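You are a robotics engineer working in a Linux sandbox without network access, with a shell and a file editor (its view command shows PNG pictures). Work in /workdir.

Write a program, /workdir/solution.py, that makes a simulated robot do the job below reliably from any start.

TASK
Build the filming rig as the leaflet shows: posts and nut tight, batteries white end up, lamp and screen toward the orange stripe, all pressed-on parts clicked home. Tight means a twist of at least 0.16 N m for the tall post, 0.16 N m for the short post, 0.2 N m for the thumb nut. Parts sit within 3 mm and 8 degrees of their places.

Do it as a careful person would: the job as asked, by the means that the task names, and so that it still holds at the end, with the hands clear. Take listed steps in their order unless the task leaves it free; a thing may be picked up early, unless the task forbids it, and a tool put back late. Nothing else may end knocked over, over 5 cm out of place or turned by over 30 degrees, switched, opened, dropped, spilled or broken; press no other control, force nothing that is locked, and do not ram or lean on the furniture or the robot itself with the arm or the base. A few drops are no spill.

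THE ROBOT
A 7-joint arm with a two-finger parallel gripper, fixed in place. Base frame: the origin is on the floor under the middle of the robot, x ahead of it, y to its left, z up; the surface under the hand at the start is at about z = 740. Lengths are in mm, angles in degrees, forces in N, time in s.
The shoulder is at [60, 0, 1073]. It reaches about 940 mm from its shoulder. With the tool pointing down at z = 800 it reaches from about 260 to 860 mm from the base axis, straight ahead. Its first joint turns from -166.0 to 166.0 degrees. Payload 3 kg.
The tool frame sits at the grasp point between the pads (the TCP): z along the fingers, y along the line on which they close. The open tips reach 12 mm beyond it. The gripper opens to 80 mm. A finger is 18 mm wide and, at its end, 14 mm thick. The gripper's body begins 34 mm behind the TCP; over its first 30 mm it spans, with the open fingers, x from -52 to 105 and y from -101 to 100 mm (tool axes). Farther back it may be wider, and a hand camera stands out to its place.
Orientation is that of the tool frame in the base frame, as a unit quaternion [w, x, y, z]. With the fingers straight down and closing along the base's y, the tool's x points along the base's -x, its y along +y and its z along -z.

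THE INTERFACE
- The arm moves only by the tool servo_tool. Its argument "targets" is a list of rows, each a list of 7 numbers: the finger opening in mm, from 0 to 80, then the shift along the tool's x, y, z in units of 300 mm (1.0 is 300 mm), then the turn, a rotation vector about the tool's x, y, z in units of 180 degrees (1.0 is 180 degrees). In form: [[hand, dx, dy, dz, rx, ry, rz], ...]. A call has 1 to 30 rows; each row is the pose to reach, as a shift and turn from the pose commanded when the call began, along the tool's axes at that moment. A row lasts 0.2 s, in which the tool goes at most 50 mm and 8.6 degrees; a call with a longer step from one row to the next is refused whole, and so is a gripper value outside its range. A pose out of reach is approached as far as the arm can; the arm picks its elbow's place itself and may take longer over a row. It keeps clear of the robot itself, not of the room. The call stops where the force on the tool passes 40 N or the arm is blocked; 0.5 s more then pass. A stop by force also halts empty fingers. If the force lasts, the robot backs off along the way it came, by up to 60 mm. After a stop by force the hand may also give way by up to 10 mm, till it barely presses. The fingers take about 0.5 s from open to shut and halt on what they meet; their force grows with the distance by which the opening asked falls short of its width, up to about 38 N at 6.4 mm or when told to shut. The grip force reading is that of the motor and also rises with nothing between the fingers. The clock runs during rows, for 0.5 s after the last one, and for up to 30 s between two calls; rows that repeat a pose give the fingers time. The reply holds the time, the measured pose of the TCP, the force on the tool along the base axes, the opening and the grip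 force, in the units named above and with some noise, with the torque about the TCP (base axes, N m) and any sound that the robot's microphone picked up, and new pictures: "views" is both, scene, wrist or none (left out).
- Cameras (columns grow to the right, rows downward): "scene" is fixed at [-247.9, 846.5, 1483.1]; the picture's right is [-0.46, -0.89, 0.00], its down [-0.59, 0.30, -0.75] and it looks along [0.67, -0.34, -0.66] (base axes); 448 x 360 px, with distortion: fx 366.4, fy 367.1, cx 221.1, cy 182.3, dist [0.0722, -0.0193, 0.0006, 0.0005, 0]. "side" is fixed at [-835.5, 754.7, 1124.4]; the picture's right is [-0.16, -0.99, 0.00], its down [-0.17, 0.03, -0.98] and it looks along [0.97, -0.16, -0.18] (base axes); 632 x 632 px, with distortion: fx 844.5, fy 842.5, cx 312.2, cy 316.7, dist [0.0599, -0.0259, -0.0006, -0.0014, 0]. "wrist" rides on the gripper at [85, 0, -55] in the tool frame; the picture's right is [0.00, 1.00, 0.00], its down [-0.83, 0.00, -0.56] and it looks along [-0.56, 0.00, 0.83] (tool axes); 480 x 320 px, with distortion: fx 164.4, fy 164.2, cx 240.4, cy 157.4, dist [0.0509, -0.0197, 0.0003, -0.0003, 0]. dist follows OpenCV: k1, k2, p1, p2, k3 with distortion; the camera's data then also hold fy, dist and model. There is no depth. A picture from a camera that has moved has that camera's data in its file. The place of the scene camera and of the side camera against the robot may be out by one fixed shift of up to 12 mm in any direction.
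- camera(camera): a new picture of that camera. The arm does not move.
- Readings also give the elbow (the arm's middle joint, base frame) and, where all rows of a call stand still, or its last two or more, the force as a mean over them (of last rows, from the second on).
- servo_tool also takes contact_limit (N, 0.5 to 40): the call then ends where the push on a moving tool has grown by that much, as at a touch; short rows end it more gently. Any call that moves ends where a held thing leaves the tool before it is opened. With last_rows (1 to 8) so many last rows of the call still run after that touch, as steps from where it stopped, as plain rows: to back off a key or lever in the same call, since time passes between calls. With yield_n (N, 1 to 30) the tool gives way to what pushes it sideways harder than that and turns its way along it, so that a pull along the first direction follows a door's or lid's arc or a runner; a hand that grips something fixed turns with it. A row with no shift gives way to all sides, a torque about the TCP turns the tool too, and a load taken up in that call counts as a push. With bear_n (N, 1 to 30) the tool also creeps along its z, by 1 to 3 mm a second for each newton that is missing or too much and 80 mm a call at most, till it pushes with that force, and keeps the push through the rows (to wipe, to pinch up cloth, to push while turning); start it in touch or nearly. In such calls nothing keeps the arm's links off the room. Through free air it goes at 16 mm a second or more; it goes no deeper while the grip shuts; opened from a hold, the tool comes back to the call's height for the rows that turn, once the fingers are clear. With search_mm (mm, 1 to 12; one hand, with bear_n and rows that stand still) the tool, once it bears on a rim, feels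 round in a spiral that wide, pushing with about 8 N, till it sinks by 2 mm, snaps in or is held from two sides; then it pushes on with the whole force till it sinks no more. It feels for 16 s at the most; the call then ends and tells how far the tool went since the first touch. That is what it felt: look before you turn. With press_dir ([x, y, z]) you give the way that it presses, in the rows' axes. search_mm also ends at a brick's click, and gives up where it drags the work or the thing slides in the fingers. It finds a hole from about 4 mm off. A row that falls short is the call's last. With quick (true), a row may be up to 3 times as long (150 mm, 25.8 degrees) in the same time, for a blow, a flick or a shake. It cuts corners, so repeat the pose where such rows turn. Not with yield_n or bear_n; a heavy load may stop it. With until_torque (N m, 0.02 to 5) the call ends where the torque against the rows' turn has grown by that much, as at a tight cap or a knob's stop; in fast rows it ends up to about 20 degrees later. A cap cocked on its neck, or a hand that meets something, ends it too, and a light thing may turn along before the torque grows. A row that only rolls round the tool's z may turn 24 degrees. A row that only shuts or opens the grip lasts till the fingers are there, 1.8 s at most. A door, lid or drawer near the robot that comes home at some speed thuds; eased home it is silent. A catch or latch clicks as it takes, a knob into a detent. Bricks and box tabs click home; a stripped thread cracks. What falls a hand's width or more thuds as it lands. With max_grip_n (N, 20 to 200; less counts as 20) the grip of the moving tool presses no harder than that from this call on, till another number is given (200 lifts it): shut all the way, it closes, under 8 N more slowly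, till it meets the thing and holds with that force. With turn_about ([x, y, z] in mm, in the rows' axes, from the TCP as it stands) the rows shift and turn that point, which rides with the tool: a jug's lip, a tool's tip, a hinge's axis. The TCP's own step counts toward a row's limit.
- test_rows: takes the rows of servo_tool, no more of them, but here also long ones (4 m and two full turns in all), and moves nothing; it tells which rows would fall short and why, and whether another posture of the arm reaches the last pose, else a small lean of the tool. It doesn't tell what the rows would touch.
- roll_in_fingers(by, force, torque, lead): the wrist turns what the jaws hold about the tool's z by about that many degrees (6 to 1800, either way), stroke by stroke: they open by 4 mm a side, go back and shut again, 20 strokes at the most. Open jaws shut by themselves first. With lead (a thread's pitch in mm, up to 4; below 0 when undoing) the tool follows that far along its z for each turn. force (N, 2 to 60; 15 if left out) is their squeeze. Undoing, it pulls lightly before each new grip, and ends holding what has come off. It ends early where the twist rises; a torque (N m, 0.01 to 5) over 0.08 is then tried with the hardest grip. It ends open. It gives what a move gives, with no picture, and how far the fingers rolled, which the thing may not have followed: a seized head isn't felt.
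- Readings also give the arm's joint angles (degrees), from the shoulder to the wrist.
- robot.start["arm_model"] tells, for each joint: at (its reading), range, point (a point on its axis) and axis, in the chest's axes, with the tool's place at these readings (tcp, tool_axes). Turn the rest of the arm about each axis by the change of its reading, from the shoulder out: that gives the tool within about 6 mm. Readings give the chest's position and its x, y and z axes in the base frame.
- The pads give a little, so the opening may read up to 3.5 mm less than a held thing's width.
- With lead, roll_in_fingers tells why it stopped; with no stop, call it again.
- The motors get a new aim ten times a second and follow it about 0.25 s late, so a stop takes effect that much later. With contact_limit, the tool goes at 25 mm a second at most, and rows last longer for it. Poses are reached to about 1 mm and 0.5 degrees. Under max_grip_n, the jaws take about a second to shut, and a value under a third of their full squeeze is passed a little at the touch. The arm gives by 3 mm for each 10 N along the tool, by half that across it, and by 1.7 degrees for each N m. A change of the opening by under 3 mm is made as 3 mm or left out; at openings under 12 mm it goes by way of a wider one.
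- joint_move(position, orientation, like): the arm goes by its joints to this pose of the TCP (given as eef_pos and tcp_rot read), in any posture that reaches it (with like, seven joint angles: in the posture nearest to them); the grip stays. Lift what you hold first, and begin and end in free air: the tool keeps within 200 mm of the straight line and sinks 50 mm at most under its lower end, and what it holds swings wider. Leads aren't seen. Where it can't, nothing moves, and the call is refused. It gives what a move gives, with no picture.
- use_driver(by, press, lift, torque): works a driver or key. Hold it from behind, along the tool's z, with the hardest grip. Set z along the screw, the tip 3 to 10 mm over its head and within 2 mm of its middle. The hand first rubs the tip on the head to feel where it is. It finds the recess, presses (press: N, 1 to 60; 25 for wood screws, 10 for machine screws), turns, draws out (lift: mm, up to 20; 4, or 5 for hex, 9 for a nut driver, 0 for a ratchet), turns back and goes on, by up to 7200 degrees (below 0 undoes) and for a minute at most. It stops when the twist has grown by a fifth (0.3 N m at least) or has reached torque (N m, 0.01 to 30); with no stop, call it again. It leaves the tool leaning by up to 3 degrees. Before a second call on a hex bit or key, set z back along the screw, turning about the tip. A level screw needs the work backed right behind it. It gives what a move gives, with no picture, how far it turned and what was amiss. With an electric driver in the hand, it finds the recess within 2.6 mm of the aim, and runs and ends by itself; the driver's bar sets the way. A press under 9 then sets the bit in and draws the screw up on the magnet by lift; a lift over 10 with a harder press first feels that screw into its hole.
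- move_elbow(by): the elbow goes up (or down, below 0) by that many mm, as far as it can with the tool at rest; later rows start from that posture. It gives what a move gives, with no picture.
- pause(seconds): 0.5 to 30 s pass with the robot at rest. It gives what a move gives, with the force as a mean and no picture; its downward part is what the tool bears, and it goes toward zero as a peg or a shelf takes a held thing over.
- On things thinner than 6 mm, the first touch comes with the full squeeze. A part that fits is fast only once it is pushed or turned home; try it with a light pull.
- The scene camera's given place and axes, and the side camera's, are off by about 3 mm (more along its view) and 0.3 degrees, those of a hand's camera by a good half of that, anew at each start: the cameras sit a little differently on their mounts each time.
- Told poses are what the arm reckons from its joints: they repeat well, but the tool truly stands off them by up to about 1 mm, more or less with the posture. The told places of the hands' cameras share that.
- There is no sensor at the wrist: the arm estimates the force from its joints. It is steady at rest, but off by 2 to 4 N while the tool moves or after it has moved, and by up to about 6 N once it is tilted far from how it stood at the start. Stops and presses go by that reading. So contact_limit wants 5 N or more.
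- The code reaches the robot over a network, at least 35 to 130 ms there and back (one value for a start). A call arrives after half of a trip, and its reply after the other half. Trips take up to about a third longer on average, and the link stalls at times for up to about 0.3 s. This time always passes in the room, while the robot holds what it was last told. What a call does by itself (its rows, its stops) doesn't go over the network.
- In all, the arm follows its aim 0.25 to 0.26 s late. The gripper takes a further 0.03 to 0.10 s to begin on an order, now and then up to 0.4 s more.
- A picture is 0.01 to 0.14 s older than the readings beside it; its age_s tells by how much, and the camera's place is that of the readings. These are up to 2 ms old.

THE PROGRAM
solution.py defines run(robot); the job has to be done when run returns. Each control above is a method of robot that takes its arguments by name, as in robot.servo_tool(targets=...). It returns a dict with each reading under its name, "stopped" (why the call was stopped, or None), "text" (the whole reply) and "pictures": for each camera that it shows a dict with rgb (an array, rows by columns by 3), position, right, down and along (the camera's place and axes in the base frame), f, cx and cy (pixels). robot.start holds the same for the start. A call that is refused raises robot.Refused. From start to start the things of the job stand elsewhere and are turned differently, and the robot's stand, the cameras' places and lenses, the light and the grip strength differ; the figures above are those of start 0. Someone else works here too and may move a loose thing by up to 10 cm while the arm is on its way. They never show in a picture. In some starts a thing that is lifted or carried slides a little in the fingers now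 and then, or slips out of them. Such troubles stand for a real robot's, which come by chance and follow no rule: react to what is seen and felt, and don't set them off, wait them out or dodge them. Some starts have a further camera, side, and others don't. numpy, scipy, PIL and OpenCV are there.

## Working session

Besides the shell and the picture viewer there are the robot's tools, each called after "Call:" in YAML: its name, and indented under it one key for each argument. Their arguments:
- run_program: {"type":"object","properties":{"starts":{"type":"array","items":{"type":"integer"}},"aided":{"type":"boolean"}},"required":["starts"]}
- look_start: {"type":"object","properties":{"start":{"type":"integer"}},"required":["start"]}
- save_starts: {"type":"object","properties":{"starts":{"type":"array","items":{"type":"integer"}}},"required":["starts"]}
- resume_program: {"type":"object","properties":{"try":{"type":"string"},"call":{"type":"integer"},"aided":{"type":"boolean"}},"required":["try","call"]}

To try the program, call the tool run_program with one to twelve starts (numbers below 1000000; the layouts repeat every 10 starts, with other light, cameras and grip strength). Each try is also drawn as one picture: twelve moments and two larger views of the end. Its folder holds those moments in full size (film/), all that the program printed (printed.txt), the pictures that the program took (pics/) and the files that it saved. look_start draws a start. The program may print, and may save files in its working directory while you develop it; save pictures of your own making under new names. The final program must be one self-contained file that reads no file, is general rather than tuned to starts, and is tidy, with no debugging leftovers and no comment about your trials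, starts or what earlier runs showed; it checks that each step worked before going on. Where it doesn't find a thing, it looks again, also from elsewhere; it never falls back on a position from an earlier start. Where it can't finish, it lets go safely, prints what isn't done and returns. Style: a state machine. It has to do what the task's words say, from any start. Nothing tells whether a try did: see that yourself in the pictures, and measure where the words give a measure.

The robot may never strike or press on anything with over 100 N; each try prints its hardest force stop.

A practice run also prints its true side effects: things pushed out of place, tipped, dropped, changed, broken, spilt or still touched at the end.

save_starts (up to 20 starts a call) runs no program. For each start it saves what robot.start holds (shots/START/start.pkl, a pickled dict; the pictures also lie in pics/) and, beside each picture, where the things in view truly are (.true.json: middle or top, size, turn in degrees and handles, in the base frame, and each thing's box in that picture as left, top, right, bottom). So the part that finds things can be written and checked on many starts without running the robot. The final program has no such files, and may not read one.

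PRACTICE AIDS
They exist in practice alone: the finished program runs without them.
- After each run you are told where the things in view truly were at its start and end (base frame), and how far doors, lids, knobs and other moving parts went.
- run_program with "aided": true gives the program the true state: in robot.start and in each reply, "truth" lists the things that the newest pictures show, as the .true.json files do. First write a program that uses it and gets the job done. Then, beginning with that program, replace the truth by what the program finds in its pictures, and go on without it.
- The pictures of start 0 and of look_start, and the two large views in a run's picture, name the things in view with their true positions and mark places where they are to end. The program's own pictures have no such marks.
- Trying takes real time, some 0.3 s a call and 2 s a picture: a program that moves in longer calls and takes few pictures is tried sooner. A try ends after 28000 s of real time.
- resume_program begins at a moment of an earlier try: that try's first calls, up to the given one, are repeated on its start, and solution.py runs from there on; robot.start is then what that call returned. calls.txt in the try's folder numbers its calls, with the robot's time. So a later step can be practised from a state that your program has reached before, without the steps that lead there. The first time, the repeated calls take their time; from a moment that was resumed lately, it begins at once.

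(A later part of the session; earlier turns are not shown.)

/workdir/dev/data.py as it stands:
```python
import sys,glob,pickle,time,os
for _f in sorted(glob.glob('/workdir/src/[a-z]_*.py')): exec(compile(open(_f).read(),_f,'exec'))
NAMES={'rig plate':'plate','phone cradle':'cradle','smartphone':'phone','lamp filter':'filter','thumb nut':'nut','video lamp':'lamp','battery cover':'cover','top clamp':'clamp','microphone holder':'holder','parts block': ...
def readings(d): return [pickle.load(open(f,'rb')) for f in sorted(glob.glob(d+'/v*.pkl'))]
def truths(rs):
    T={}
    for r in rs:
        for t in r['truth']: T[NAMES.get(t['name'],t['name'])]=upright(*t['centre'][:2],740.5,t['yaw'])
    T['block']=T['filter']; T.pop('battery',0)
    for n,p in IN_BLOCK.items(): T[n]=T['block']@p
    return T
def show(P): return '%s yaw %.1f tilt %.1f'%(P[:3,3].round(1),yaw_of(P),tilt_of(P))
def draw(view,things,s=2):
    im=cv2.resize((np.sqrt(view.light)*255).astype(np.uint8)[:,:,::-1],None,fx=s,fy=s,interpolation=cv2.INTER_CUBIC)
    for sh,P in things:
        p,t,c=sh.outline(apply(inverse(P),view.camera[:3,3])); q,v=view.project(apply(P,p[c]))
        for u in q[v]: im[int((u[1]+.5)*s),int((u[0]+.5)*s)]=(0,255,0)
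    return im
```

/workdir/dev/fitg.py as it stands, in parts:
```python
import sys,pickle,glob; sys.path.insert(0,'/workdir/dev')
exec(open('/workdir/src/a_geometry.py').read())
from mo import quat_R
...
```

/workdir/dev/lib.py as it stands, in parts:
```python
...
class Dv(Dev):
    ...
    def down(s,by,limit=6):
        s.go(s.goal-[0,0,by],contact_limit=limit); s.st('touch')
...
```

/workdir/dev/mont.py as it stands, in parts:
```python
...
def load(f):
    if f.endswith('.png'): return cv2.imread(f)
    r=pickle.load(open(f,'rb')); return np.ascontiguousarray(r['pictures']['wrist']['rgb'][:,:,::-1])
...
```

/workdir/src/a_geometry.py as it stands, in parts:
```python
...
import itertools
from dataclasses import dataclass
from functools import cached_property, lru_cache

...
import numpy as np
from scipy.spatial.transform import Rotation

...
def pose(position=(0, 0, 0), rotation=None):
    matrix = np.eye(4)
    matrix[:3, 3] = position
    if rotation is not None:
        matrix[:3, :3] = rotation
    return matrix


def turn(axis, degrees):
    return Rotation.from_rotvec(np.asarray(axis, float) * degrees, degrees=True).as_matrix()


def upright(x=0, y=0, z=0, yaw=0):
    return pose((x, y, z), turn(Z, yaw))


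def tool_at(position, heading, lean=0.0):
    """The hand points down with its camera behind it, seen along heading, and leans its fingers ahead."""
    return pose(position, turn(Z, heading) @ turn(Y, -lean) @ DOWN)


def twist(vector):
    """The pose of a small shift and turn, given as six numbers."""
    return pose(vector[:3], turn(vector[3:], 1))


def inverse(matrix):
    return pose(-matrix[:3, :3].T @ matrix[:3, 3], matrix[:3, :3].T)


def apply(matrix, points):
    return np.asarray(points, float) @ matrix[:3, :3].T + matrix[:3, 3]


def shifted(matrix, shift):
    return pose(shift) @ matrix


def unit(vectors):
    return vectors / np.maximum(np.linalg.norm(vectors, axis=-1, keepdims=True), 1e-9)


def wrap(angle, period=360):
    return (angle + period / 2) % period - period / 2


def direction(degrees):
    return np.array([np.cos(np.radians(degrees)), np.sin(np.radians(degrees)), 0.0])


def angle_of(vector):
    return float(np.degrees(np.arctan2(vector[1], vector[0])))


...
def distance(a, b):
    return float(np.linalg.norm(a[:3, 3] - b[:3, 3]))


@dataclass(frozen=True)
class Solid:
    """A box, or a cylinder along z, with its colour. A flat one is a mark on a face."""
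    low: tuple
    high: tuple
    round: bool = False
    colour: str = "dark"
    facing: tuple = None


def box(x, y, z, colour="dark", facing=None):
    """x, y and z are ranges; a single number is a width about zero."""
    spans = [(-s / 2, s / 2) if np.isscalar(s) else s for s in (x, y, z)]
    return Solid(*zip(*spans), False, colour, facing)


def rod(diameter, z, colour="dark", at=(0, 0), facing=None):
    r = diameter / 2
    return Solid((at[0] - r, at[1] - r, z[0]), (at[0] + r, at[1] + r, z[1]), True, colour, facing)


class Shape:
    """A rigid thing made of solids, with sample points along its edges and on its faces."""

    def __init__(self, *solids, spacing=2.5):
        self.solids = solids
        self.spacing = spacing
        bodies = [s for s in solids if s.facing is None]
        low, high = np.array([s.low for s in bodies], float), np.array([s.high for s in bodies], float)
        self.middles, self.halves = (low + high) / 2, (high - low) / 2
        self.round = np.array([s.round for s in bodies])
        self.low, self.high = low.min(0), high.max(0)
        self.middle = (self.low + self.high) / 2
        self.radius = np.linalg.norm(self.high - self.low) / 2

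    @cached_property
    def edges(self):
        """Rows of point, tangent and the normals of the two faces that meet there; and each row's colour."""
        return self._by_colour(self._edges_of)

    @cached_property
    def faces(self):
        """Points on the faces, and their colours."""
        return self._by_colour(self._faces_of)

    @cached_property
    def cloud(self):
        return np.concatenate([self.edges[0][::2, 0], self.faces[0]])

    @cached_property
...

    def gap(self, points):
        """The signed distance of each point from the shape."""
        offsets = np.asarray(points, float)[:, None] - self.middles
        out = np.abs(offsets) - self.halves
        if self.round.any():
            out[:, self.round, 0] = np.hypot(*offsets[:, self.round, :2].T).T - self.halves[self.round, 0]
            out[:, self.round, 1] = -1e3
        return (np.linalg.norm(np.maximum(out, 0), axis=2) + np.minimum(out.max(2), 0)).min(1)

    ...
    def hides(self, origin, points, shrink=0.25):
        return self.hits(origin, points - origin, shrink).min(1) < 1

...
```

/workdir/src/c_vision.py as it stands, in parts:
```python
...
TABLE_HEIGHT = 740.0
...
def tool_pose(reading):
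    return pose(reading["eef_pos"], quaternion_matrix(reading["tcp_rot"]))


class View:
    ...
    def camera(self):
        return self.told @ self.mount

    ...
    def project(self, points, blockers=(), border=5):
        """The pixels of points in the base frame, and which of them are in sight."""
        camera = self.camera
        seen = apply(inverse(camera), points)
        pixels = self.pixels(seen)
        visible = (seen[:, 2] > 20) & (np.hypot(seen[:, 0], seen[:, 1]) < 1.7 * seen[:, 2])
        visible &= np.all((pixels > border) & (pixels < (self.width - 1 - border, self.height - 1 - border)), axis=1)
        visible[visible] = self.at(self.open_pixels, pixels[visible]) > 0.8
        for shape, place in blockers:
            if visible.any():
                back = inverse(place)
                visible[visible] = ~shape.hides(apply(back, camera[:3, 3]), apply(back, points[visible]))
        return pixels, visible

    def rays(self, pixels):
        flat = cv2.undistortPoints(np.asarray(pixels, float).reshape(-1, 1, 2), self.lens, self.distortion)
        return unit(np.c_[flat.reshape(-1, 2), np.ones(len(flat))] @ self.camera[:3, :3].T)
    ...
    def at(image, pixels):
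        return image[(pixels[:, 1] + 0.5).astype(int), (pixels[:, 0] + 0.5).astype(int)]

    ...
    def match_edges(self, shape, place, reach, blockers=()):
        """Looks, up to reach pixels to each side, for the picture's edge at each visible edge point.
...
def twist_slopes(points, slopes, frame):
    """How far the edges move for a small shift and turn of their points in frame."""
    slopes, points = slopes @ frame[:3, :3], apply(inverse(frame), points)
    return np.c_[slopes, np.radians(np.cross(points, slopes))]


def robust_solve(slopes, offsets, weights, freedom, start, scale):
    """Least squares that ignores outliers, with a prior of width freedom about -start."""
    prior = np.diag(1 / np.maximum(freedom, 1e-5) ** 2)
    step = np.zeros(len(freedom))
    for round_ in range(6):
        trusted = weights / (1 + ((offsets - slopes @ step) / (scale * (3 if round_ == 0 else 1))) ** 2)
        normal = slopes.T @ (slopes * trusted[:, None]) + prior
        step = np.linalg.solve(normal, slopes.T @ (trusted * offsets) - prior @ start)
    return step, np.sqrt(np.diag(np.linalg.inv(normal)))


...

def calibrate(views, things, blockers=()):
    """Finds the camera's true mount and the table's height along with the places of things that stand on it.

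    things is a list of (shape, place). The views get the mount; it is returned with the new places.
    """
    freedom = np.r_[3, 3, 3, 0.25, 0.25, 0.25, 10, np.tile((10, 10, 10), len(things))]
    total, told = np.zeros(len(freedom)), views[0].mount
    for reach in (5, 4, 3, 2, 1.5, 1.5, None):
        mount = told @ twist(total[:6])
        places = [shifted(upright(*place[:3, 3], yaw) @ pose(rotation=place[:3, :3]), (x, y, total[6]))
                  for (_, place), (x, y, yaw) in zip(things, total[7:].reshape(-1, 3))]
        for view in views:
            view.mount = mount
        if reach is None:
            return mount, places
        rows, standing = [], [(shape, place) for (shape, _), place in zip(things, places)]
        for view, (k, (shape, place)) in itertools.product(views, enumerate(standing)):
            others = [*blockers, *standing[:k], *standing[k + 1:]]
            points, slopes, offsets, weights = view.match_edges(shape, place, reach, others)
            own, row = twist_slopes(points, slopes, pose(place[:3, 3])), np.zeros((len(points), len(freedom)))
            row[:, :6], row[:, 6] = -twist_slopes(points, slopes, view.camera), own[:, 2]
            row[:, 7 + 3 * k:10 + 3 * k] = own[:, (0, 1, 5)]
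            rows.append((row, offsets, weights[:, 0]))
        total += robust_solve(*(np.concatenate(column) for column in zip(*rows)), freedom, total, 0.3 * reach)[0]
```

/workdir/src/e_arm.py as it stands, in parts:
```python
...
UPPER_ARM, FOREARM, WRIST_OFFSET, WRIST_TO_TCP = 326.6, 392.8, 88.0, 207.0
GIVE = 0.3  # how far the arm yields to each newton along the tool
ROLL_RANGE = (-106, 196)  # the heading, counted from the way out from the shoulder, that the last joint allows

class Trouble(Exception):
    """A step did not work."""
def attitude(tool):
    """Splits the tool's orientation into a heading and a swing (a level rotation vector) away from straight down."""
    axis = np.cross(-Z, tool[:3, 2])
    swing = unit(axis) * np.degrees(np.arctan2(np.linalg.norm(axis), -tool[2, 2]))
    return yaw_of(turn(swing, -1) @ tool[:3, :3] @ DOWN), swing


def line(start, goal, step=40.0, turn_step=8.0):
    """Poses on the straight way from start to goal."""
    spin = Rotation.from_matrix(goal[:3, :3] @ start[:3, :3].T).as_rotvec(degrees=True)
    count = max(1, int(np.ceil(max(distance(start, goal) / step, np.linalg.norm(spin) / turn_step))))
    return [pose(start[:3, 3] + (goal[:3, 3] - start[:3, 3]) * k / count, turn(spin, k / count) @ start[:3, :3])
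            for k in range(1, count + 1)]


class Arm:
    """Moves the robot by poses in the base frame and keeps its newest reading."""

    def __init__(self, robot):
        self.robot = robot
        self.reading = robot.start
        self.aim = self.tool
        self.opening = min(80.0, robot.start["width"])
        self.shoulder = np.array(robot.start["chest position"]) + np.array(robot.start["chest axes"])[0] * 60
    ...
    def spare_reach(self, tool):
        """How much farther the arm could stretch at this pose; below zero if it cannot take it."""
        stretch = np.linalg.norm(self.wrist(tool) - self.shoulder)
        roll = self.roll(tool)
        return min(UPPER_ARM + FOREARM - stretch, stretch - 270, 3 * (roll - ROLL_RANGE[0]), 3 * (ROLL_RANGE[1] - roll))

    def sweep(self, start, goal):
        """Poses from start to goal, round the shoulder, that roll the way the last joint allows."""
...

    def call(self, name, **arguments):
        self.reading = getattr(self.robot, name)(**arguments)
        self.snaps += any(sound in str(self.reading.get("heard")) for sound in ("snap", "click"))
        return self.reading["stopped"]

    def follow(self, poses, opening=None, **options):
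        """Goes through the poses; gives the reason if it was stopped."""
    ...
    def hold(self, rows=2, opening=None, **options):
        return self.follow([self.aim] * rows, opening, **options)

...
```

View /workdir/pics/a.png

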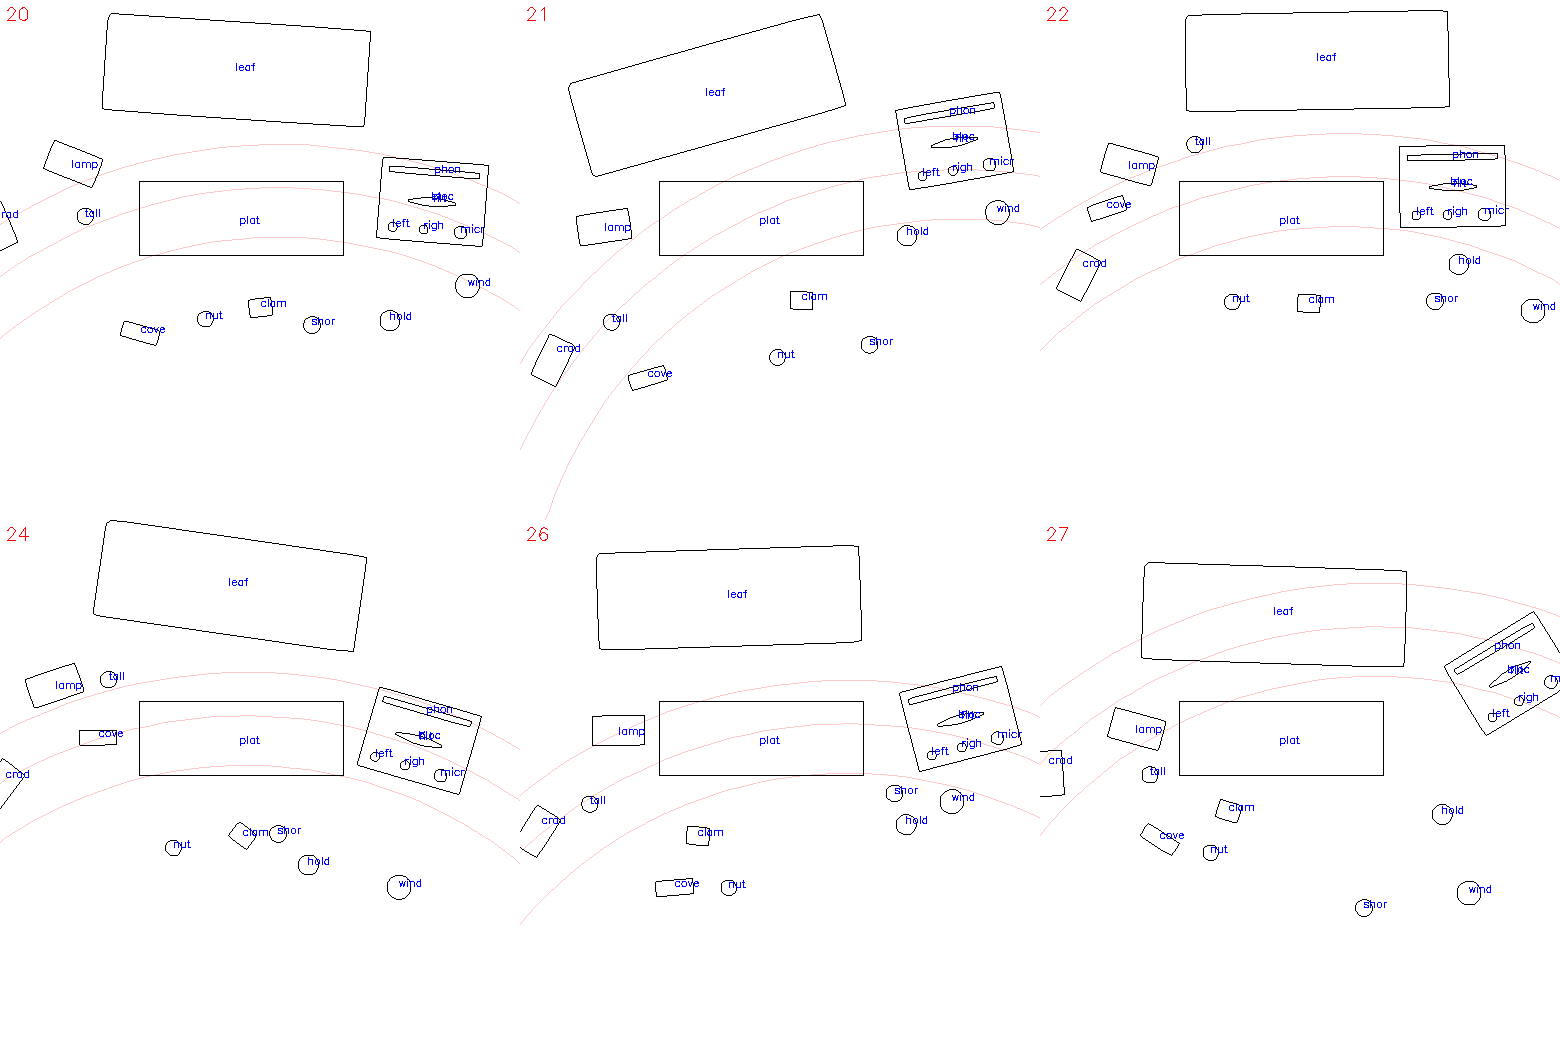

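```bash
cd /workdir; cat > /tmp/q.py <<'EOF'
exec(open('/workdir/dev/data.py').read())
rs=readings('runs/023_start20'); T=truths(rs); P=T['plate']; b=angle_of(P[:2,3]-(60,0))
for r in rs:
    t=tool_pose(r); h,sw=attitude(t); p=t[:3,3]
    print('r %.0f b %.0f z %.0f roll %.0f swing %.0f'%(np.hypot(p[0]-60,p[1]),angle_of(p[:2]-(60,0))-b,p[2],wrap(h-angle_of(p[:2]-(60,0))),np.linalg.norm(sw)),apply(inverse(P),p).round(),end=' | ')
print(); print(list(rs[3].keys())); print(rs[3]['pictures']['wrist'].keys()); print(rs[3]['truth'][0])
st=pickle.load(open('runs/023_start20/start.pkl','rb')); print(list(st.keys()))
EOF
python3 /tmp/q.py; grep -h "heard\|stopped\|twist\|stroke" runs/0{15,16,17,18,19,20,21,22}_start7/printed.txt | cut -c1-260 | awk 'NR%4==0' | head -24
```

```text
r 520 b 0 z 1080 roll 0 swing 0 [  17. -212.  340.] | r 520 b -15 z 1080 roll 0 swing 0 [ 153. -219.  340.] | r 520 b 15 z 1080 roll -0 swing 0 [-116. -240.  340.] | r 560 b 30 z 989 roll -0 swing 0 [-259. -270.  249.] | r 560 b 15 z 990 roll 0 swing 0 [-129. -202.  249.] | r 560 b -0 z 990 roll 0 swing 0 [  14. -172.  250.] | r 560 b -15 z 990 roll 0 swing 0 [ 160. -179.  250.] | r 560 b -30 z 990 roll 0 swing 0 [ 300. -224.  249.] | r 750 b -30 z 989 roll 80 swing 0 [381. -53. 248.] | r 750 b -15 z 989 roll 80 swing 0 [194.   8. 249.] | r 750 b 0 z 990 roll 80 swing 0 [ -2.  17. 250.] | r 749 b 15 z 990 roll 80 swing 0 [-192.  -24.  250.] | r 750 b 15 z 990 roll -80 swing 0 [-193.  -24.  250.] | r 750 b 30 z 990 roll -80 swing 0 [-367. -113.  250.] | r 704 b 7 z 930 roll 39 swing 0 [-80. -40. 189.] | r 671 b 6 z 900 roll -20 swing 25 [-60. -69. 159.] | r 683 b 0 z 920 roll 95 swing 10 [  0. -50. 179.] | r 670 b -5 z 899 roll 0 swing 15 [ 60. -60. 159.] | r 691 b -6 z 930 roll -69 swing 10 [ 70. -39.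 189.] | r 713 b 0 z 950 roll 165 swing 0 [ -0. -20. 210.] | 
['stopped', 'text', 'time', 'eef_pos', 'tcp_rot', 'contact_force', 'moment', 'width', 'gripper_force', 'joint angles', 'elbow', "joints allow a turn about the tool's z of", 'chest position', 'chest axes', 'truth', 'pictures', 'taken']
dict_keys(['position', 'right', 'down', 'along', 'f', 'cx', 'cy', 'fy', 'dist', 'model', 'age_s', 'rgb'])
{'name': 'rig plate', 'centre': [494.0, 590.0, 757.0], 'size': [330.0, 120.0, 34.0], 'yaw': -41.0, 'tilt': 0, 'foot_top_z': [740.0, 774.0]}
['stopped', 'text', 'time', 'eef_pos', 'tcp_rot', 'contact_force', 'moment', 'width', 'gripper_force', 'joint angles', 'elbow', 'chest position', 'chest axes', 'truth', 'pictures', 'arm_model']
#26 touch, goal [669.7  15.9 817.2] [670.2, 15.2, 830.6] F [-2. -1.  1.] w 31.5 ['stopped in row 4: the force on the tool changed by as much as was asked; th']
#1 bear 6 {'search_mm': 4} [672.6, 299.8, 898.7] F [-2. -1.  3.] w 12.9 ['the tool went since the first touch: [-0.4, -2.5, -35.6]', 'stopped in row 5: it sank and bears again, or is held from two sides; the c']
#35 bear 20 {} [672.2, 285.1, 900.9] F [-4.  1. 19.] w 59.3 ['heard: snap']
#95 touch, goal [683.5 150.8 846.9] [683.2, 150.4, 851.2] F [-2. -0. -1.] w 35.3 ['stopped in row 6: the force on the tool changed by as much as was asked; th']
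```

```bash
cd /workdir; cat > solution.py <<'EOF'
for _f in ('a_geometry','b_parts','c_vision','e_arm'): exec(open('/workdir/src/%s.py'%_f).read())
SKIP=('time','eef_pos','tcp_rot','contact_force','moment','width','gripper_force','joint angles','elbow','chest position','chest axes',"joints allow a turn about the tool's z of",'text','truth','pictures','taken')
def run(robot):
    a=Arm(robot)
    def st(t): print(t,a.reading['eef_pos'],a.reading['contact_force'],{k:v for k,v in a.reading.items() if k not in SKIP})
    a.fly(a.sweep(a.aim,tool_at([420,150,900],20))); st('fly')
    a.fly([tool_at([420,150,765],20)],30)
    a.follow(line(a.aim,tool_at([420,150,745],20),4),contact_limit=7); st('touch')
    a.hold(3,bear_n=8); st('bear')
    a.hold(3); st('hold')
    a.fly([tool_at([420,150,860],20)])
    a.call('roll_in_fingers',by=60,force=15,torque=.28,lead=1.2); st('roll'); a.aim=a.tool; a.opening=30
    a.follow([tool_at([900,150,900],0)]); st('far'); print(a.reading['text'][-400:])
    print(robot.camera(camera='wrist').keys())
EOF
```

```text
(no output)
```

Call:
run_program:
  starts: [7]
  aided: true

```text
start 7: the program ran to its end; ended at 15 s after 9 calls; force stops 1, the hardest at 40 N; side effects: none; picture: runs/026_start7/film.png
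truly, at the start (base frame, mm): rig plate middle [660.0, 150.0, 757.0], turned -90.0 degrees; phone cradle middle [604.0, 525.0, 788.0], turned -86.0 degrees; smartphone middle [804.0, -194.0, 781.0], turned -59.0 degrees; microphone middle [751.0, -285.0, 795.0], turned -59.0 degrees; lamp filter middle [763.0, -219.0, 790.0], turned -59.0 degrees; battery middle [694.0, -191.0, 770.0], turned -59.0 degrees; battery middle [720.0, -233.0, 770.0], turned -59.0 degrees; tall post middle [602.0, 363.0, 776.0], turned 99.0 degrees; short post middle [386.0, 18.0, 764.0], turned 84.0 degrees; thumb nut middle [475.0, 265.0, 749.0], turned 78.0 degrees; video lamp middle [675.0, 383.0, 777.0], turned -106.0 degrees; battery cover middle [497.0, 347.0, 749.0], turned -123.0 degrees; top clamp middle [542.0, 236.0, 751.0], turned -107.0 degrees; microphone holder middle [536.0, -109.0, 762.0], turned -85.0 degrees; windscreen middle [410.0, -151.0, 762.0], turned -70.0 degrees; parts block middle [763.0, -219.0, 752.0], turned -59.0 degrees
truly, at the end (base frame, mm): rig plate middle [660.0, 150.0, 757.0], turned -90.0 degrees; phone cradle middle [604.0, 525.0, 788.0], turned -86.0 degrees; smartphone middle [804.0, -194.0, 781.0], turned -59.0 degrees; microphone middle [751.0, -285.0, 795.0], turned -59.0 degrees; lamp filter middle [763.0, -219.0, 790.0], turned -59.0 degrees; battery middle [694.0, -191.0, 770.0], turned -59.0 degrees; battery middle [720.0, -233.0, 770.0], turned -59.0 degrees; tall post middle [602.0, 363.0, 776.0], turned 99.0 degrees; short post middle [386.0, 18.0, 764.0], turned 84.0 degrees; thumb nut middle [475.0, 265.0, 749.0], turned 78.0 degrees; video lamp middle [675.0, 383.0, 777.0], turned -106.0 degrees; battery cover middle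 [497.0, 347.0, 749.0], turned -123.0 degrees; top clamp middle [542.0, 236.0, 751.0], turned -107.0 degrees; microphone holder middle [536.0, -109.0, 762.0], turned -85.0 degrees; windscreen middle [410.0, -151.0, 762.0], turned -70.0 degrees; leaflet middle [889.0, 160.0, 873.0], turned -90.0 degrees
fly [419.2, 150.3, 899.7] [-1.0, -2.2, 0.9] {'stopped': None}
touch [419.6, 149.7, 752.7] [-0.3, -0.8, 0.0] {'stopped': 'stopped in row 6: the force on the tool passed its limit at 40 N (the readings are from after the stop); the commanded pose is now the measured one', 'stops so far': '1, the hardest at 40 N', 'stopped in row 6': 'the force on the tool passed its limit at 40 N (the readings are from after the stop); the commanded pose is now the measured one'}
bear [419.8, 149.7, 752.5] [-2.8, -1.3, 8.5] {'stopped': None, 'mean force': [-2.45, -0.99, 7.31], 'stops so far': '1, the hardest at 40 N'}
hold [419.8, 149.7, 752.5] [-2.7, -1.2, 8.5] {'stopped': None, 'mean force': [-2.72, -1.22, 8.4], 'stops so far': '1, the hardest at 40 N'}
roll [420.0, 149.5, 858.3] [-1.7, -0.7, -0.6] {'stopped': 'the jaws are shut, and hold nothing', 'mean force': [-1.61, -0.8, -0.55], 'stops so far': '1, the hardest at 40 N', 'fingers rolled': 0.0, 'strokes': 0}
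far [851.8, 150.0, 895.5] [-1.0, -0.9, -0.1] {'stopped': None, 'out of reach, approached as far as the arm can': 'row 10 (row 10: the arm is stretched; short by 4.0 mm and 0.0 degrees)', 'stops so far': '1, the hardest at 40 N'}
.0
joint angles: [10.4, 69.7, 1.0, 32.9, -0.9, 77.4, 8.7]
elbow: [379.1, 60.1, 1105.1]
out of reach, approached as far as the arm can: row 10 (row 10: the arm is stretched; short by 4.0 mm and 0.0 degrees)
joints allow a turn about the tool's z of: [110.0, -220.0]
chest position: [0.1, 0.0, 1072.9]
chest axes: [[1.0, 0.0, 0.0], [0.0, 1.0, 0.0], [0.0, 0.0, 1.0]]
stops so far: 1, the hardest at 40 N
dict_keys(['stopped', 'text', 'taken', 'truth', 'pictures'])
```

```bash
cd /workdir; python3 - <<'EOF'
import re
p='src/e_arm.py'; s=open(p).read()
s=s.replace('GIVE = 0.3  # how far the arm yields to each newton along the tool\n','')
a=s.index('    def call(self')
s=s[:a]+'''    def within_reach(self, tool):
        """The pose, drawn in toward the shoulder if the arm is too short for it."""
        excess = np.linalg.norm(self.wrist(tool) - self.shoulder) - (UPPER_ARM + FOREARM - 3)
        return shifted(tool, -direction(self.bearing(tool[:3, 3])) * max(1.1 * excess, 0))

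    def call(self, name, **arguments):
        self.reading = getattr(self.robot, name)(**arguments)
        self.snaps += any(sound in str(self.reading.get("heard")) for sound in ("snap", "click"))
        return self.reading["stopped"]

    def follow(self, poses, opening=None, **options):
        """Goes through the poses; gives the reason if it was stopped."""
        if opening is not None:
            self.opening = float(np.clip(opening, 0, 80))
        steps = [step for start, goal in zip([self.aim, *poses], poses) for step in line(start, goal, 45, 8.3)]
        while steps:
            relative = [inverse(self.aim) @ step for step in steps[:30]]
            spins = Rotation.from_matrix([r[:3, :3] for r in relative]).as_rotvec() / np.pi
            count = next((k for k, spin in enumerate(spins) if np.linalg.norm(spin) > 0.9), len(spins))
            rows = [[self.opening, *(r[:3, 3] / 300).tolist(), *s.tolist()] for r, s in zip(relative[:count], spins)]
            stopped = self.call("servo_tool", targets=rows, **options)
            if not stopped and "out of reach" in self.reading["text"]:
                stopped = "out of reach"
            if stopped or "bear_n" in options:
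                self.aim = self.tool
                return stopped
            self.aim, steps = steps[count - 1], steps[count:]
        return None

    def fly(self, poses, opening=None):
        """Goes through free air, where the measured pose also corrects the reckoned aim."""
        stopped = self.follow([*poses, poses[-1]], opening)
        if stopped:
            raise Trouble("the arm was stopped on its way: " + stopped)
        self.aim = line(self.aim, self.tool, count=2)[0]

    def settle(self, goal):
        """Comes to a pose in free air as closely as the readings tell."""
        for _ in range(4):
            self.fly(line(self.aim, goal, 8))
            if distance(self.tool, goal) < 0.3:
                break

    def creep(self, goal, step=3.0):
        """Goes slowly to goal or until it meets something; gives the distance that is left."""
        for _ in range(4):
            before = self.tool
            stopped = self.follow(line(self.aim, goal, step), contact_limit=7)
            if not stopped or distance(before, self.tool) < 2:
                break
        return distance(self.tool, goal)

    def hold(self, rows=1, opening=None, **options):
        return self.follow([self.aim] * rows, opening, **options)

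    def shut(self, force):
        self.hold(1, 0, max_grip_n=force)

    def search(self, width):
        """Bears down lightly and feels round for the way in."""
        self.hold(5, bear_n=8, search_mm=width, press_dir=(self.aim[:3, :3].T @ -Z).tolist())

    def wind(self, degrees, torque):
        """One stroke of screwing down, which leaves the fingers open; tells whether the torque was reached."""
        stopped = self.call("roll_in_fingers", by=float(degrees), force=15, torque=torque, lead=LEAD)
        self.aim, self.opening = self.tool, min(self.width, 80)
        if "hold nothing" in str(stopped):
            raise Trouble("there was nothing to screw down")
        return "torque asked for" in str(stopped)
'''
a=s.index('def line('); b=s.index('class Arm')
s=s[:a]+'''def line(start, goal, step=40.0, turn_step=8.0, count=None):
    """Poses on the straight way from start to goal."""
    spin = Rotation.from_matrix(goal[:3, :3] @ start[:3, :3].T).as_rotvec(degrees=True)
    count = count or max(1, int(np.ceil(max(distance(start, goal) / step, np.linalg.norm(spin) / turn_step))))
    return [pose(start[:3, 3] + (goal[:3, 3] - start[:3, 3]) * k / count, turn(spin, k / count) @ start[:3, :3])
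            for k in range(1, count + 1)]


def backed(tool, length):
    """The pose drawn back along the fingers."""
    return tool @ pose((0, 0, -length))


def raised(matrix, height):
    return shifted(matrix, Z * height)


'''+s[b:]
s=s.replace('ROLL_RANGE = (-106','LEAD = 1.15  # how far the threads advance in a turn\nROLL_RANGE = (-106')
open(p,'w').write(s)

p='src/c_vision.py'; s=open(p).read()
a=s.index('@dataclass\nclass Fit'); b=s.index('def calibrate')
s=s[:a]+'''@dataclass
class Fit:
    motion: np.ndarray  # takes the assumed places to the fitted ones
    support: float  # the share of the visible edges that the pictures confirm
    seen: float  # how many edge points were in sight
    colour: float  # how well the faces show their colours

    @property
    def evidence(self):
        return self.support * self.colour * min(self.seen / 15, 1)


def each_with_others(things, blockers):
    return [(shape, place, [*blockers, *things[:k], *things[k + 1:]]) for k, (shape, place) in enumerate(things)]


def fit_things(things, views, frame, freedom, blockers=(), reaches=(5, 3, 2, 1.5)):
    """Moves things, a list of (shape, place), as one body until their edges lie on those of the pictures.

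    freedom is how far they may be off in the shifts and turns of frame.
    """
    total, freedom = np.zeros(6), np.array(freedom, float)
    for reach in reaches:
        moved = frame @ twist(total)
        standing = [(shape, moved @ inverse(frame) @ place) for shape, place in things]
        matches = [view.match_edges(shape, place, reach, others)
                   for view in views for shape, place, others in each_with_others(standing, blockers)]
        points, slopes, offsets, weights = (np.concatenate(column) for column in zip(*matches))
        if not weights[:, 1].any():
            return Fit(np.eye(4), 0, 0, 0)
        slopes = twist_slopes(points, slopes, pose(moved[:3, 3], frame[:3, :3]))
        step = robust_solve(slopes, offsets, weights[:, 0], freedom, total, 0.3 * reach)
        total += step
    confirmed, seen = weights[np.abs(offsets - slopes @ step) < 0.8, 0].sum(), weights[:, 1].sum()
    return Fit(frame @ twist(total) @ inverse(frame), confirmed / seen, seen, colour_match(standing, views, blockers))


def colour_match(things, views, blockers=(), colour=None):
    """How well the pictures show the things' own colours, or the given one, on their faces; from 0 to 1."""
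    found = {}
    for view, (shape, place, others) in itertools.product(views, each_with_others(things, blockers)):
        points, colours = shape.faces
        pixels, visible = view.project(apply(place, points), others)
        visible[visible] = ~shape.hides(apply(inverse(place), view.camera[:3, 3]), points[visible], 0.05)
        for own in set(colours[visible]) - {"any"}:
            found.setdefault(own, []).extend(view.at(view.colours[colour or own], pixels[visible & (colours == own)]))
    weights = np.sqrt([len(fits) for fits in found.values()])
    return float(np.average([np.mean(fits) for fits in found.values()], weights=weights)) if found else 0.0


'''+s[b:]
s=s.replace("    return step, np.sqrt(np.diag(np.linalg.inv(normal)))","    return step")
s=s.replace("freedom, total, 0.3 * reach)[0]","freedom, total, 0.3 * reach)")
s=s.replace('''        for view, (k, (shape, place)) in itertools.product(views, enumerate(standing)):
            others = [*blockers, *standing[:k], *standing[k + 1:]]
''','''        for view, (k, (shape, place, others)) in itertools.product(views, enumerate(each_with_others(standing, blockers))):
''')
s=s.replace('''        for shape, place in blockers:
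            if visible.any():
                back = inverse(place)
                visible[visible] = ~shape.hides(apply(back, camera[:3, 3]), apply(back, points[visible]))
''','''        for shape, place in blockers:
            toward = apply(place, shape.middle) - camera[:3, 3]
            aside = np.linalg.norm(np.cross(unit(points - camera[:3, 3]), toward), axis=1)
            doubtful = visible & (aside < shape.radius)
            if doubtful.any():
                back = inverse(place)
                visible[doubtful] = ~shape.hides(apply(back, camera[:3, 3]), apply(back, points[doubtful]))
''')
open(p,'w').write(s)
EOF
cat > src/d_search.py <<'EOF'


# ---------------------------------------------------------------- searching the table


class Volume:
    """The colours that several pictures show, on average, at the cells of a grid above a part of the table."""
    STEPS, LAYERS = np.array([4.0, 4.0, 6.0]), 18

    def __init__(self, views, low, high, table, wanted):
        self.origin = np.array([low[0], low[1], table])
        self.size = tuple((np.subtract(high, low)[:2] // self.STEPS[:2] + 1).astype(int))
        self.floor = self.origin + np.indices((*self.size, 1)).reshape(3, -1).T * self.STEPS
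        columns = np.flatnonzero(wanted(self.floor))
        names = list(views[0].colours)
        means = np.zeros((len(names), self.LAYERS, len(self.floor)), np.float32)
        for layer in range(self.LAYERS):
            cells = self.floor[columns] + Z * (2 + layer * self.STEPS[2])
            sums, weights = np.zeros((len(names), len(cells))), np.full(len(cells), 0.1)
            for view in views:
                pixels, visible = view.project(cells, border=1)
                weight = np.minimum(250 / np.linalg.norm(cells[visible] - view.camera[:3, 3], axis=1), 1) ** 2
                sums[:, visible] += np.array([view.at(view.colours[name], pixels[visible]) for name in names]) * weight
                weights[visible] += weight
            means[:, layer, columns] = sums / weights
        self.colours = dict(zip(names, means.reshape(len(names), self.LAYERS, *self.size)))

    def _means(self, colour, patterns):
        """For each pattern of offsets and each cell of the floor, the mean of a colour at those offsets."""
        cells = np.rint((patterns - 2 * Z) / self.STEPS).astype(int)
        margin = np.abs(cells[..., :2]).max()
        padded = np.pad(self.colours[colour], ((0, 0), (margin, margin), (margin, margin)))
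        totals = np.zeros((len(patterns), *self.size), np.float32)
        for total, offsets in zip(totals, cells + (margin, margin, 0)):
            for x, y, layer in offsets:
                total += padded[np.clip(layer, 0, self.LAYERS - 1), x:x + self.size[0], y:y + self.size[1]]
        return totals / patterns.shape[1]

    def likely_places(self, shape, rest, yaws, count, allowed):
        """The places on the table where the shape's colours best fill its edges and end at them."""
        rows, colours = shape.edges
        point, outward = rows[:, 0], rows[:, 2] + rows[:, 3]
        inner = apply(rest, point - np.minimum(2.5, shape.halves.min(0)) * outward)
        outer = apply(rest, point + 6 * outward)
        usable = outer[:, 2] < self.STEPS[2] * (self.LAYERS - 1)
        scores, shares = 0, 0
        for colour in sorted(set(colours[usable]) - {"any"}):
            chosen = np.flatnonzero(usable & (colours == colour))
            share = np.sqrt(len(chosen))
            chosen = np.random.default_rng(0).permutation(chosen)[:70]
            filled, beyond = (self._means(colour, np.array([side[chosen] @ turn(Z, yaw).T for yaw in yaws]))
                              for side in (inner, outer))
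            scores, shares = scores + share * (filled - 0.8 * beyond), shares + share
        scores = np.where(allowed(self.floor).reshape(self.size), scores / shares, -1)
        places = []
        for _ in range(count):
            k, x, y = np.unravel_index(scores.argmax(), scores.shape)
            places.append(upright(*(self.origin + (x, y, 0) * self.STEPS), yaws[k]) @ rest)
            alike = np.abs(wrap(np.array(yaws) - yaws[k])) < 50
            scores[alike, max(x - 6, 0):x + 7, max(y - 6, 0):y + 7] = -1
        return places
EOF
cat > src/f_bench.py <<'EOF'


# ---------------------------------------------------------------- what is known of the bench

NEAR = 25.0  # gaps wider than this do not matter


@lru_cache(None)
def hand_shape(opening):
    """The fingers, the gripper's body, the camera and the wrist, in the tool's frame."""
    half = opening / 2
    fingers = [box(width, sorted((side * half, side * (half + thickness))), height) for side in (1, -1)
               for width, thickness, height in ((18, 14, (-8, 12)), (20, 19, (-22, -8)), (21, 25, (-34, -22)))]
    body = box(42, 204, (-70, -34)), box(64, 204, (-110, -70)), box((-53, -20), 34, (-84, -44))
    camera = box((77, 109), 28, (-86, -48)), box((20, 56), 12, (-106, -76)), box((56, 78), 12, (-94, -64))
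    wrist = rod(90, (-265, -108)), box((0, 72), (-72, 0), (-148, -108))
    return Shape(*fingers, *body, *camera, *wrist, spacing=200)


def gap_between(shape, place, other, other_place):
    """The gap between two shapes, as far as it is under NEAR."""
    between = inverse(place) @ other_place
    if np.linalg.norm(apply(between, other.middle) - shape.middle) > shape.radius + other.radius + NEAR:
        return NEAR
    gap = NEAR
    for solid, points in ((shape, apply(between, other.cloud)), (other, apply(inverse(between), shape.tips))):
        points = points[np.all((points > solid.low - gap) & (points < solid.high + gap), axis=1)]
        gap = min(gap, solid.gap(points).min()) if len(points) else gap
    return gap


class Bench:
    """The table, the room round it, and the places of the things."""
    CELL, SPAN = 6, 200

    def __init__(self, shoulder):
        self.shoulder = shoulder
        self.table = TABLE_HEIGHT
        self.places = {}
        self.bases = {}  # for each thing that does not stand on the table, the thing that carries it
        self.cells = (np.indices((2 * self.SPAN, 2 * self.SPAN, 1)).reshape(3, -1).T - (self.SPAN, self.SPAN, 0)) * self.CELL
        self.bare = np.zeros((2 * self.SPAN, 2 * self.SPAN), np.uint8)
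        self.walls = None

    def note(self, view):
        """Marks where the picture shows bare table. The room is taken to hold that and the way to the shoulder."""
        pixels, visible = view.project(self.cells + Z * self.table)
        visible[visible] = view.at(view.colours["table"], pixels[visible]) > 0.7
        self.bare |= cv2.morphologyEx(visible.reshape(self.bare.shape).astype(np.uint8), cv2.MORPH_OPEN, np.ones((3, 3)))
        count, labels, sizes, _ = cv2.connectedComponentsWithStats(self.bare)
        if count > 1:
            table = self.cells[labels.ravel() == 1 + sizes[1:, cv2.CC_STAT_AREA].argmax(), :2]
            corners = cv2.convexHull(np.float32([*table, self.shoulder[:2]]))
            self.walls = ConvexHull(corners[:, 0]).equations

    def room_gap(self, points):
        """How far each point lies inside the room."""
        return -(points[:, :2] @ self.walls[:, :2].T + self.walls[:, 2]).max(1)

    def is_bare(self, points):
        x, y = np.clip(np.rint(points[:, :2] / self.CELL).astype(int) + self.SPAN, 0, 2 * self.SPAN - 1).T
        return self.bare[x, y] > 0

    def group(self, name):
        """The thing and all that it carries."""
        return [name, *(member for rider, base in self.bases.items() if base == name for member in self.group(rider))]

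    def root(self, name):
        return self.root(self.bases[name]) if name in self.bases else name

    def things(self, names):
        return [(SHAPES[name], self.places[name]) for name in names]

    def others(self, names):
        return self.things(name for name in self.places if name not in names)

    def put(self, name, place, base=None):
        self.forget(name)
        self.places[name] = place
        if base:
            self.bases[name] = base

    def forget(self, name):
        self.places.pop(name, None)
        self.bases.pop(name, None)

    def move(self, name, motion):
        for member in self.group(name):
            self.places[member] = motion @ self.places[member]

    def seat(self, name):
        return self.places[STEPS[name].base] @ pose(STEPS[name].seat)

    def gaps(self, shape, places, ignore=()):
        """The narrowest gap that a shape at these places leaves to each thing near it, and to the walls."""
        gaps = {"wall": min(self.room_gap(apply(place, shape.corners)).min() for place in places)}
        for name, own_place in self.places.items():
            if name not in ignore:
                gaps[name] = min(gap_between(shape, place, SHAPES[name], own_place) for place in places)
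        return gaps

    def hand_gaps(self, tools, opening, ignore=()):
        hand = hand_shape(round(opening))
        lowest = min(apply(tool, hand.corners)[:, 2].min() for tool in tools)
        return {**self.gaps(hand, tools, ignore), "table": lowest - self.table}


# ---------------------------------------------------------------- moving about

CAMERA = np.array([85.0, 0, -55])  # the hand camera's place in the tool's frame
SIGHT = np.array([-0.5, 0, 0.866])  # a line of sight from it that passes clear of the fingers


class Pilot:
    """Takes the hand, and what it holds, from place to place over the things on the bench."""
    MARGIN = 16

    def __init__(self, arm, bench):
        self.arm, self.bench = arm, bench
        self.load = None  # the name of the held part and its pose in the tool's frame

    def clearance(self, tools, opening):
        gaps = self.bench.hand_gaps(tools, opening)
        gaps["wall"] += self.MARGIN
        if self.load:
            name, held = self.load
            places = [tool @ held for tool in tools]
            gaps["load"] = min(self.bench.gaps(SHAPES[name], places).values())
            gaps["table"] = min(gaps["table"], *(apply(place, SHAPES[name].corners)[:, 2].min() - self.bench.table
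                                                 for place in places))
        return min(gaps.values())

    def route(self, goal, opening):
        """Straight up, across at the lowest clear height, and straight down."""
        arm, start = self.arm, self.arm.aim
        for height in np.arange(min(start[2, 3], goal[2, 3]), self.bench.table + 420, 15):
            first, last = (arm.within_reach(raised(tool, max(height - tool[2, 3], 0))) for tool in (start, goal))
            across = [arm.within_reach(tool) for tool in arm.sweep(first, last)]
            if all(self.clearance([tool], opening) >= self.MARGIN for tool in (first, *across)):
                return [*line(start, first, 30), first, *across, last, *line(last, goal, 20)]
        raise Trouble("no clear way was found")

    def travel(self, goal, opening=None):
        width = self.arm.width if opening is None else max(opening, self.arm.width)
        self.arm.fly(self.route(goal, width), opening)

    def viewpoints(self, target, size, count, ignore=()):
        """Poses that show a thing of this size from different sides."""
        bearing, blockers = self.arm.bearing(target), self.bench.others(ignore)
        options = itertools.product((0, 45, -45, 85, -85, 135, 180), (0, 18, 35), (1, 1.3, 1.7, 2.3))
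        chosen = {}
        for roll, lean, scale in sorted(options, key=lambda o: abs(o[0]) / 150 + o[1] / 40 + o[2]):
            tool = tool_at(target, bearing + roll, lean) @ pose(-CAMERA - SIGHT * scale * max(125, 1.2 * size))
            eye = apply(tool, CAMERA)
            if (all(abs(roll - taken) > 40 for taken in chosen) and self.arm.spare_reach(tool) > 8
                    and not any(shape.hides(*np.split(apply(inverse(place), [eye, target]), 2))[0] for shape, place in blockers)
                    and self.clearance([tool], 80) >= self.MARGIN):
                chosen[roll] = tool
                if len(chosen) == count:
                    break
        return sorted(chosen.values(), key=lambda tool: abs(self.arm.roll(tool) - self.arm.roll(self.arm.aim)))
EOF
python3 - <<'EOF'
p='/workdir/src/a_geometry.py'; s=open(p).read()
s=s.replace("from scipy.spatial.transform import Rotation","from scipy.spatial import ConvexHull\nfrom scipy.spatial.transform import Rotation")
s=s.replace("from dataclasses import dataclass\n","from collections import Counter\nfrom dataclasses import dataclass, field\nfrom enum import Enum, auto\n")
s=s.replace('''    def gap(self, points):''','''    @cached_property
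    def tips(self):
        """The corners of the boxes, and points on the rims of the cylinders."""
        scale = np.where(self.round[:, None], (0.707, 0.707, 1), 1)
        return np.concatenate([self.middles + self.halves * scale * signs for signs in itertools.product((1, -1), repeat=3)])

    def gap(self, points):''')
open(p,'w').write(s)
EOF
```

```text
(no output)
```

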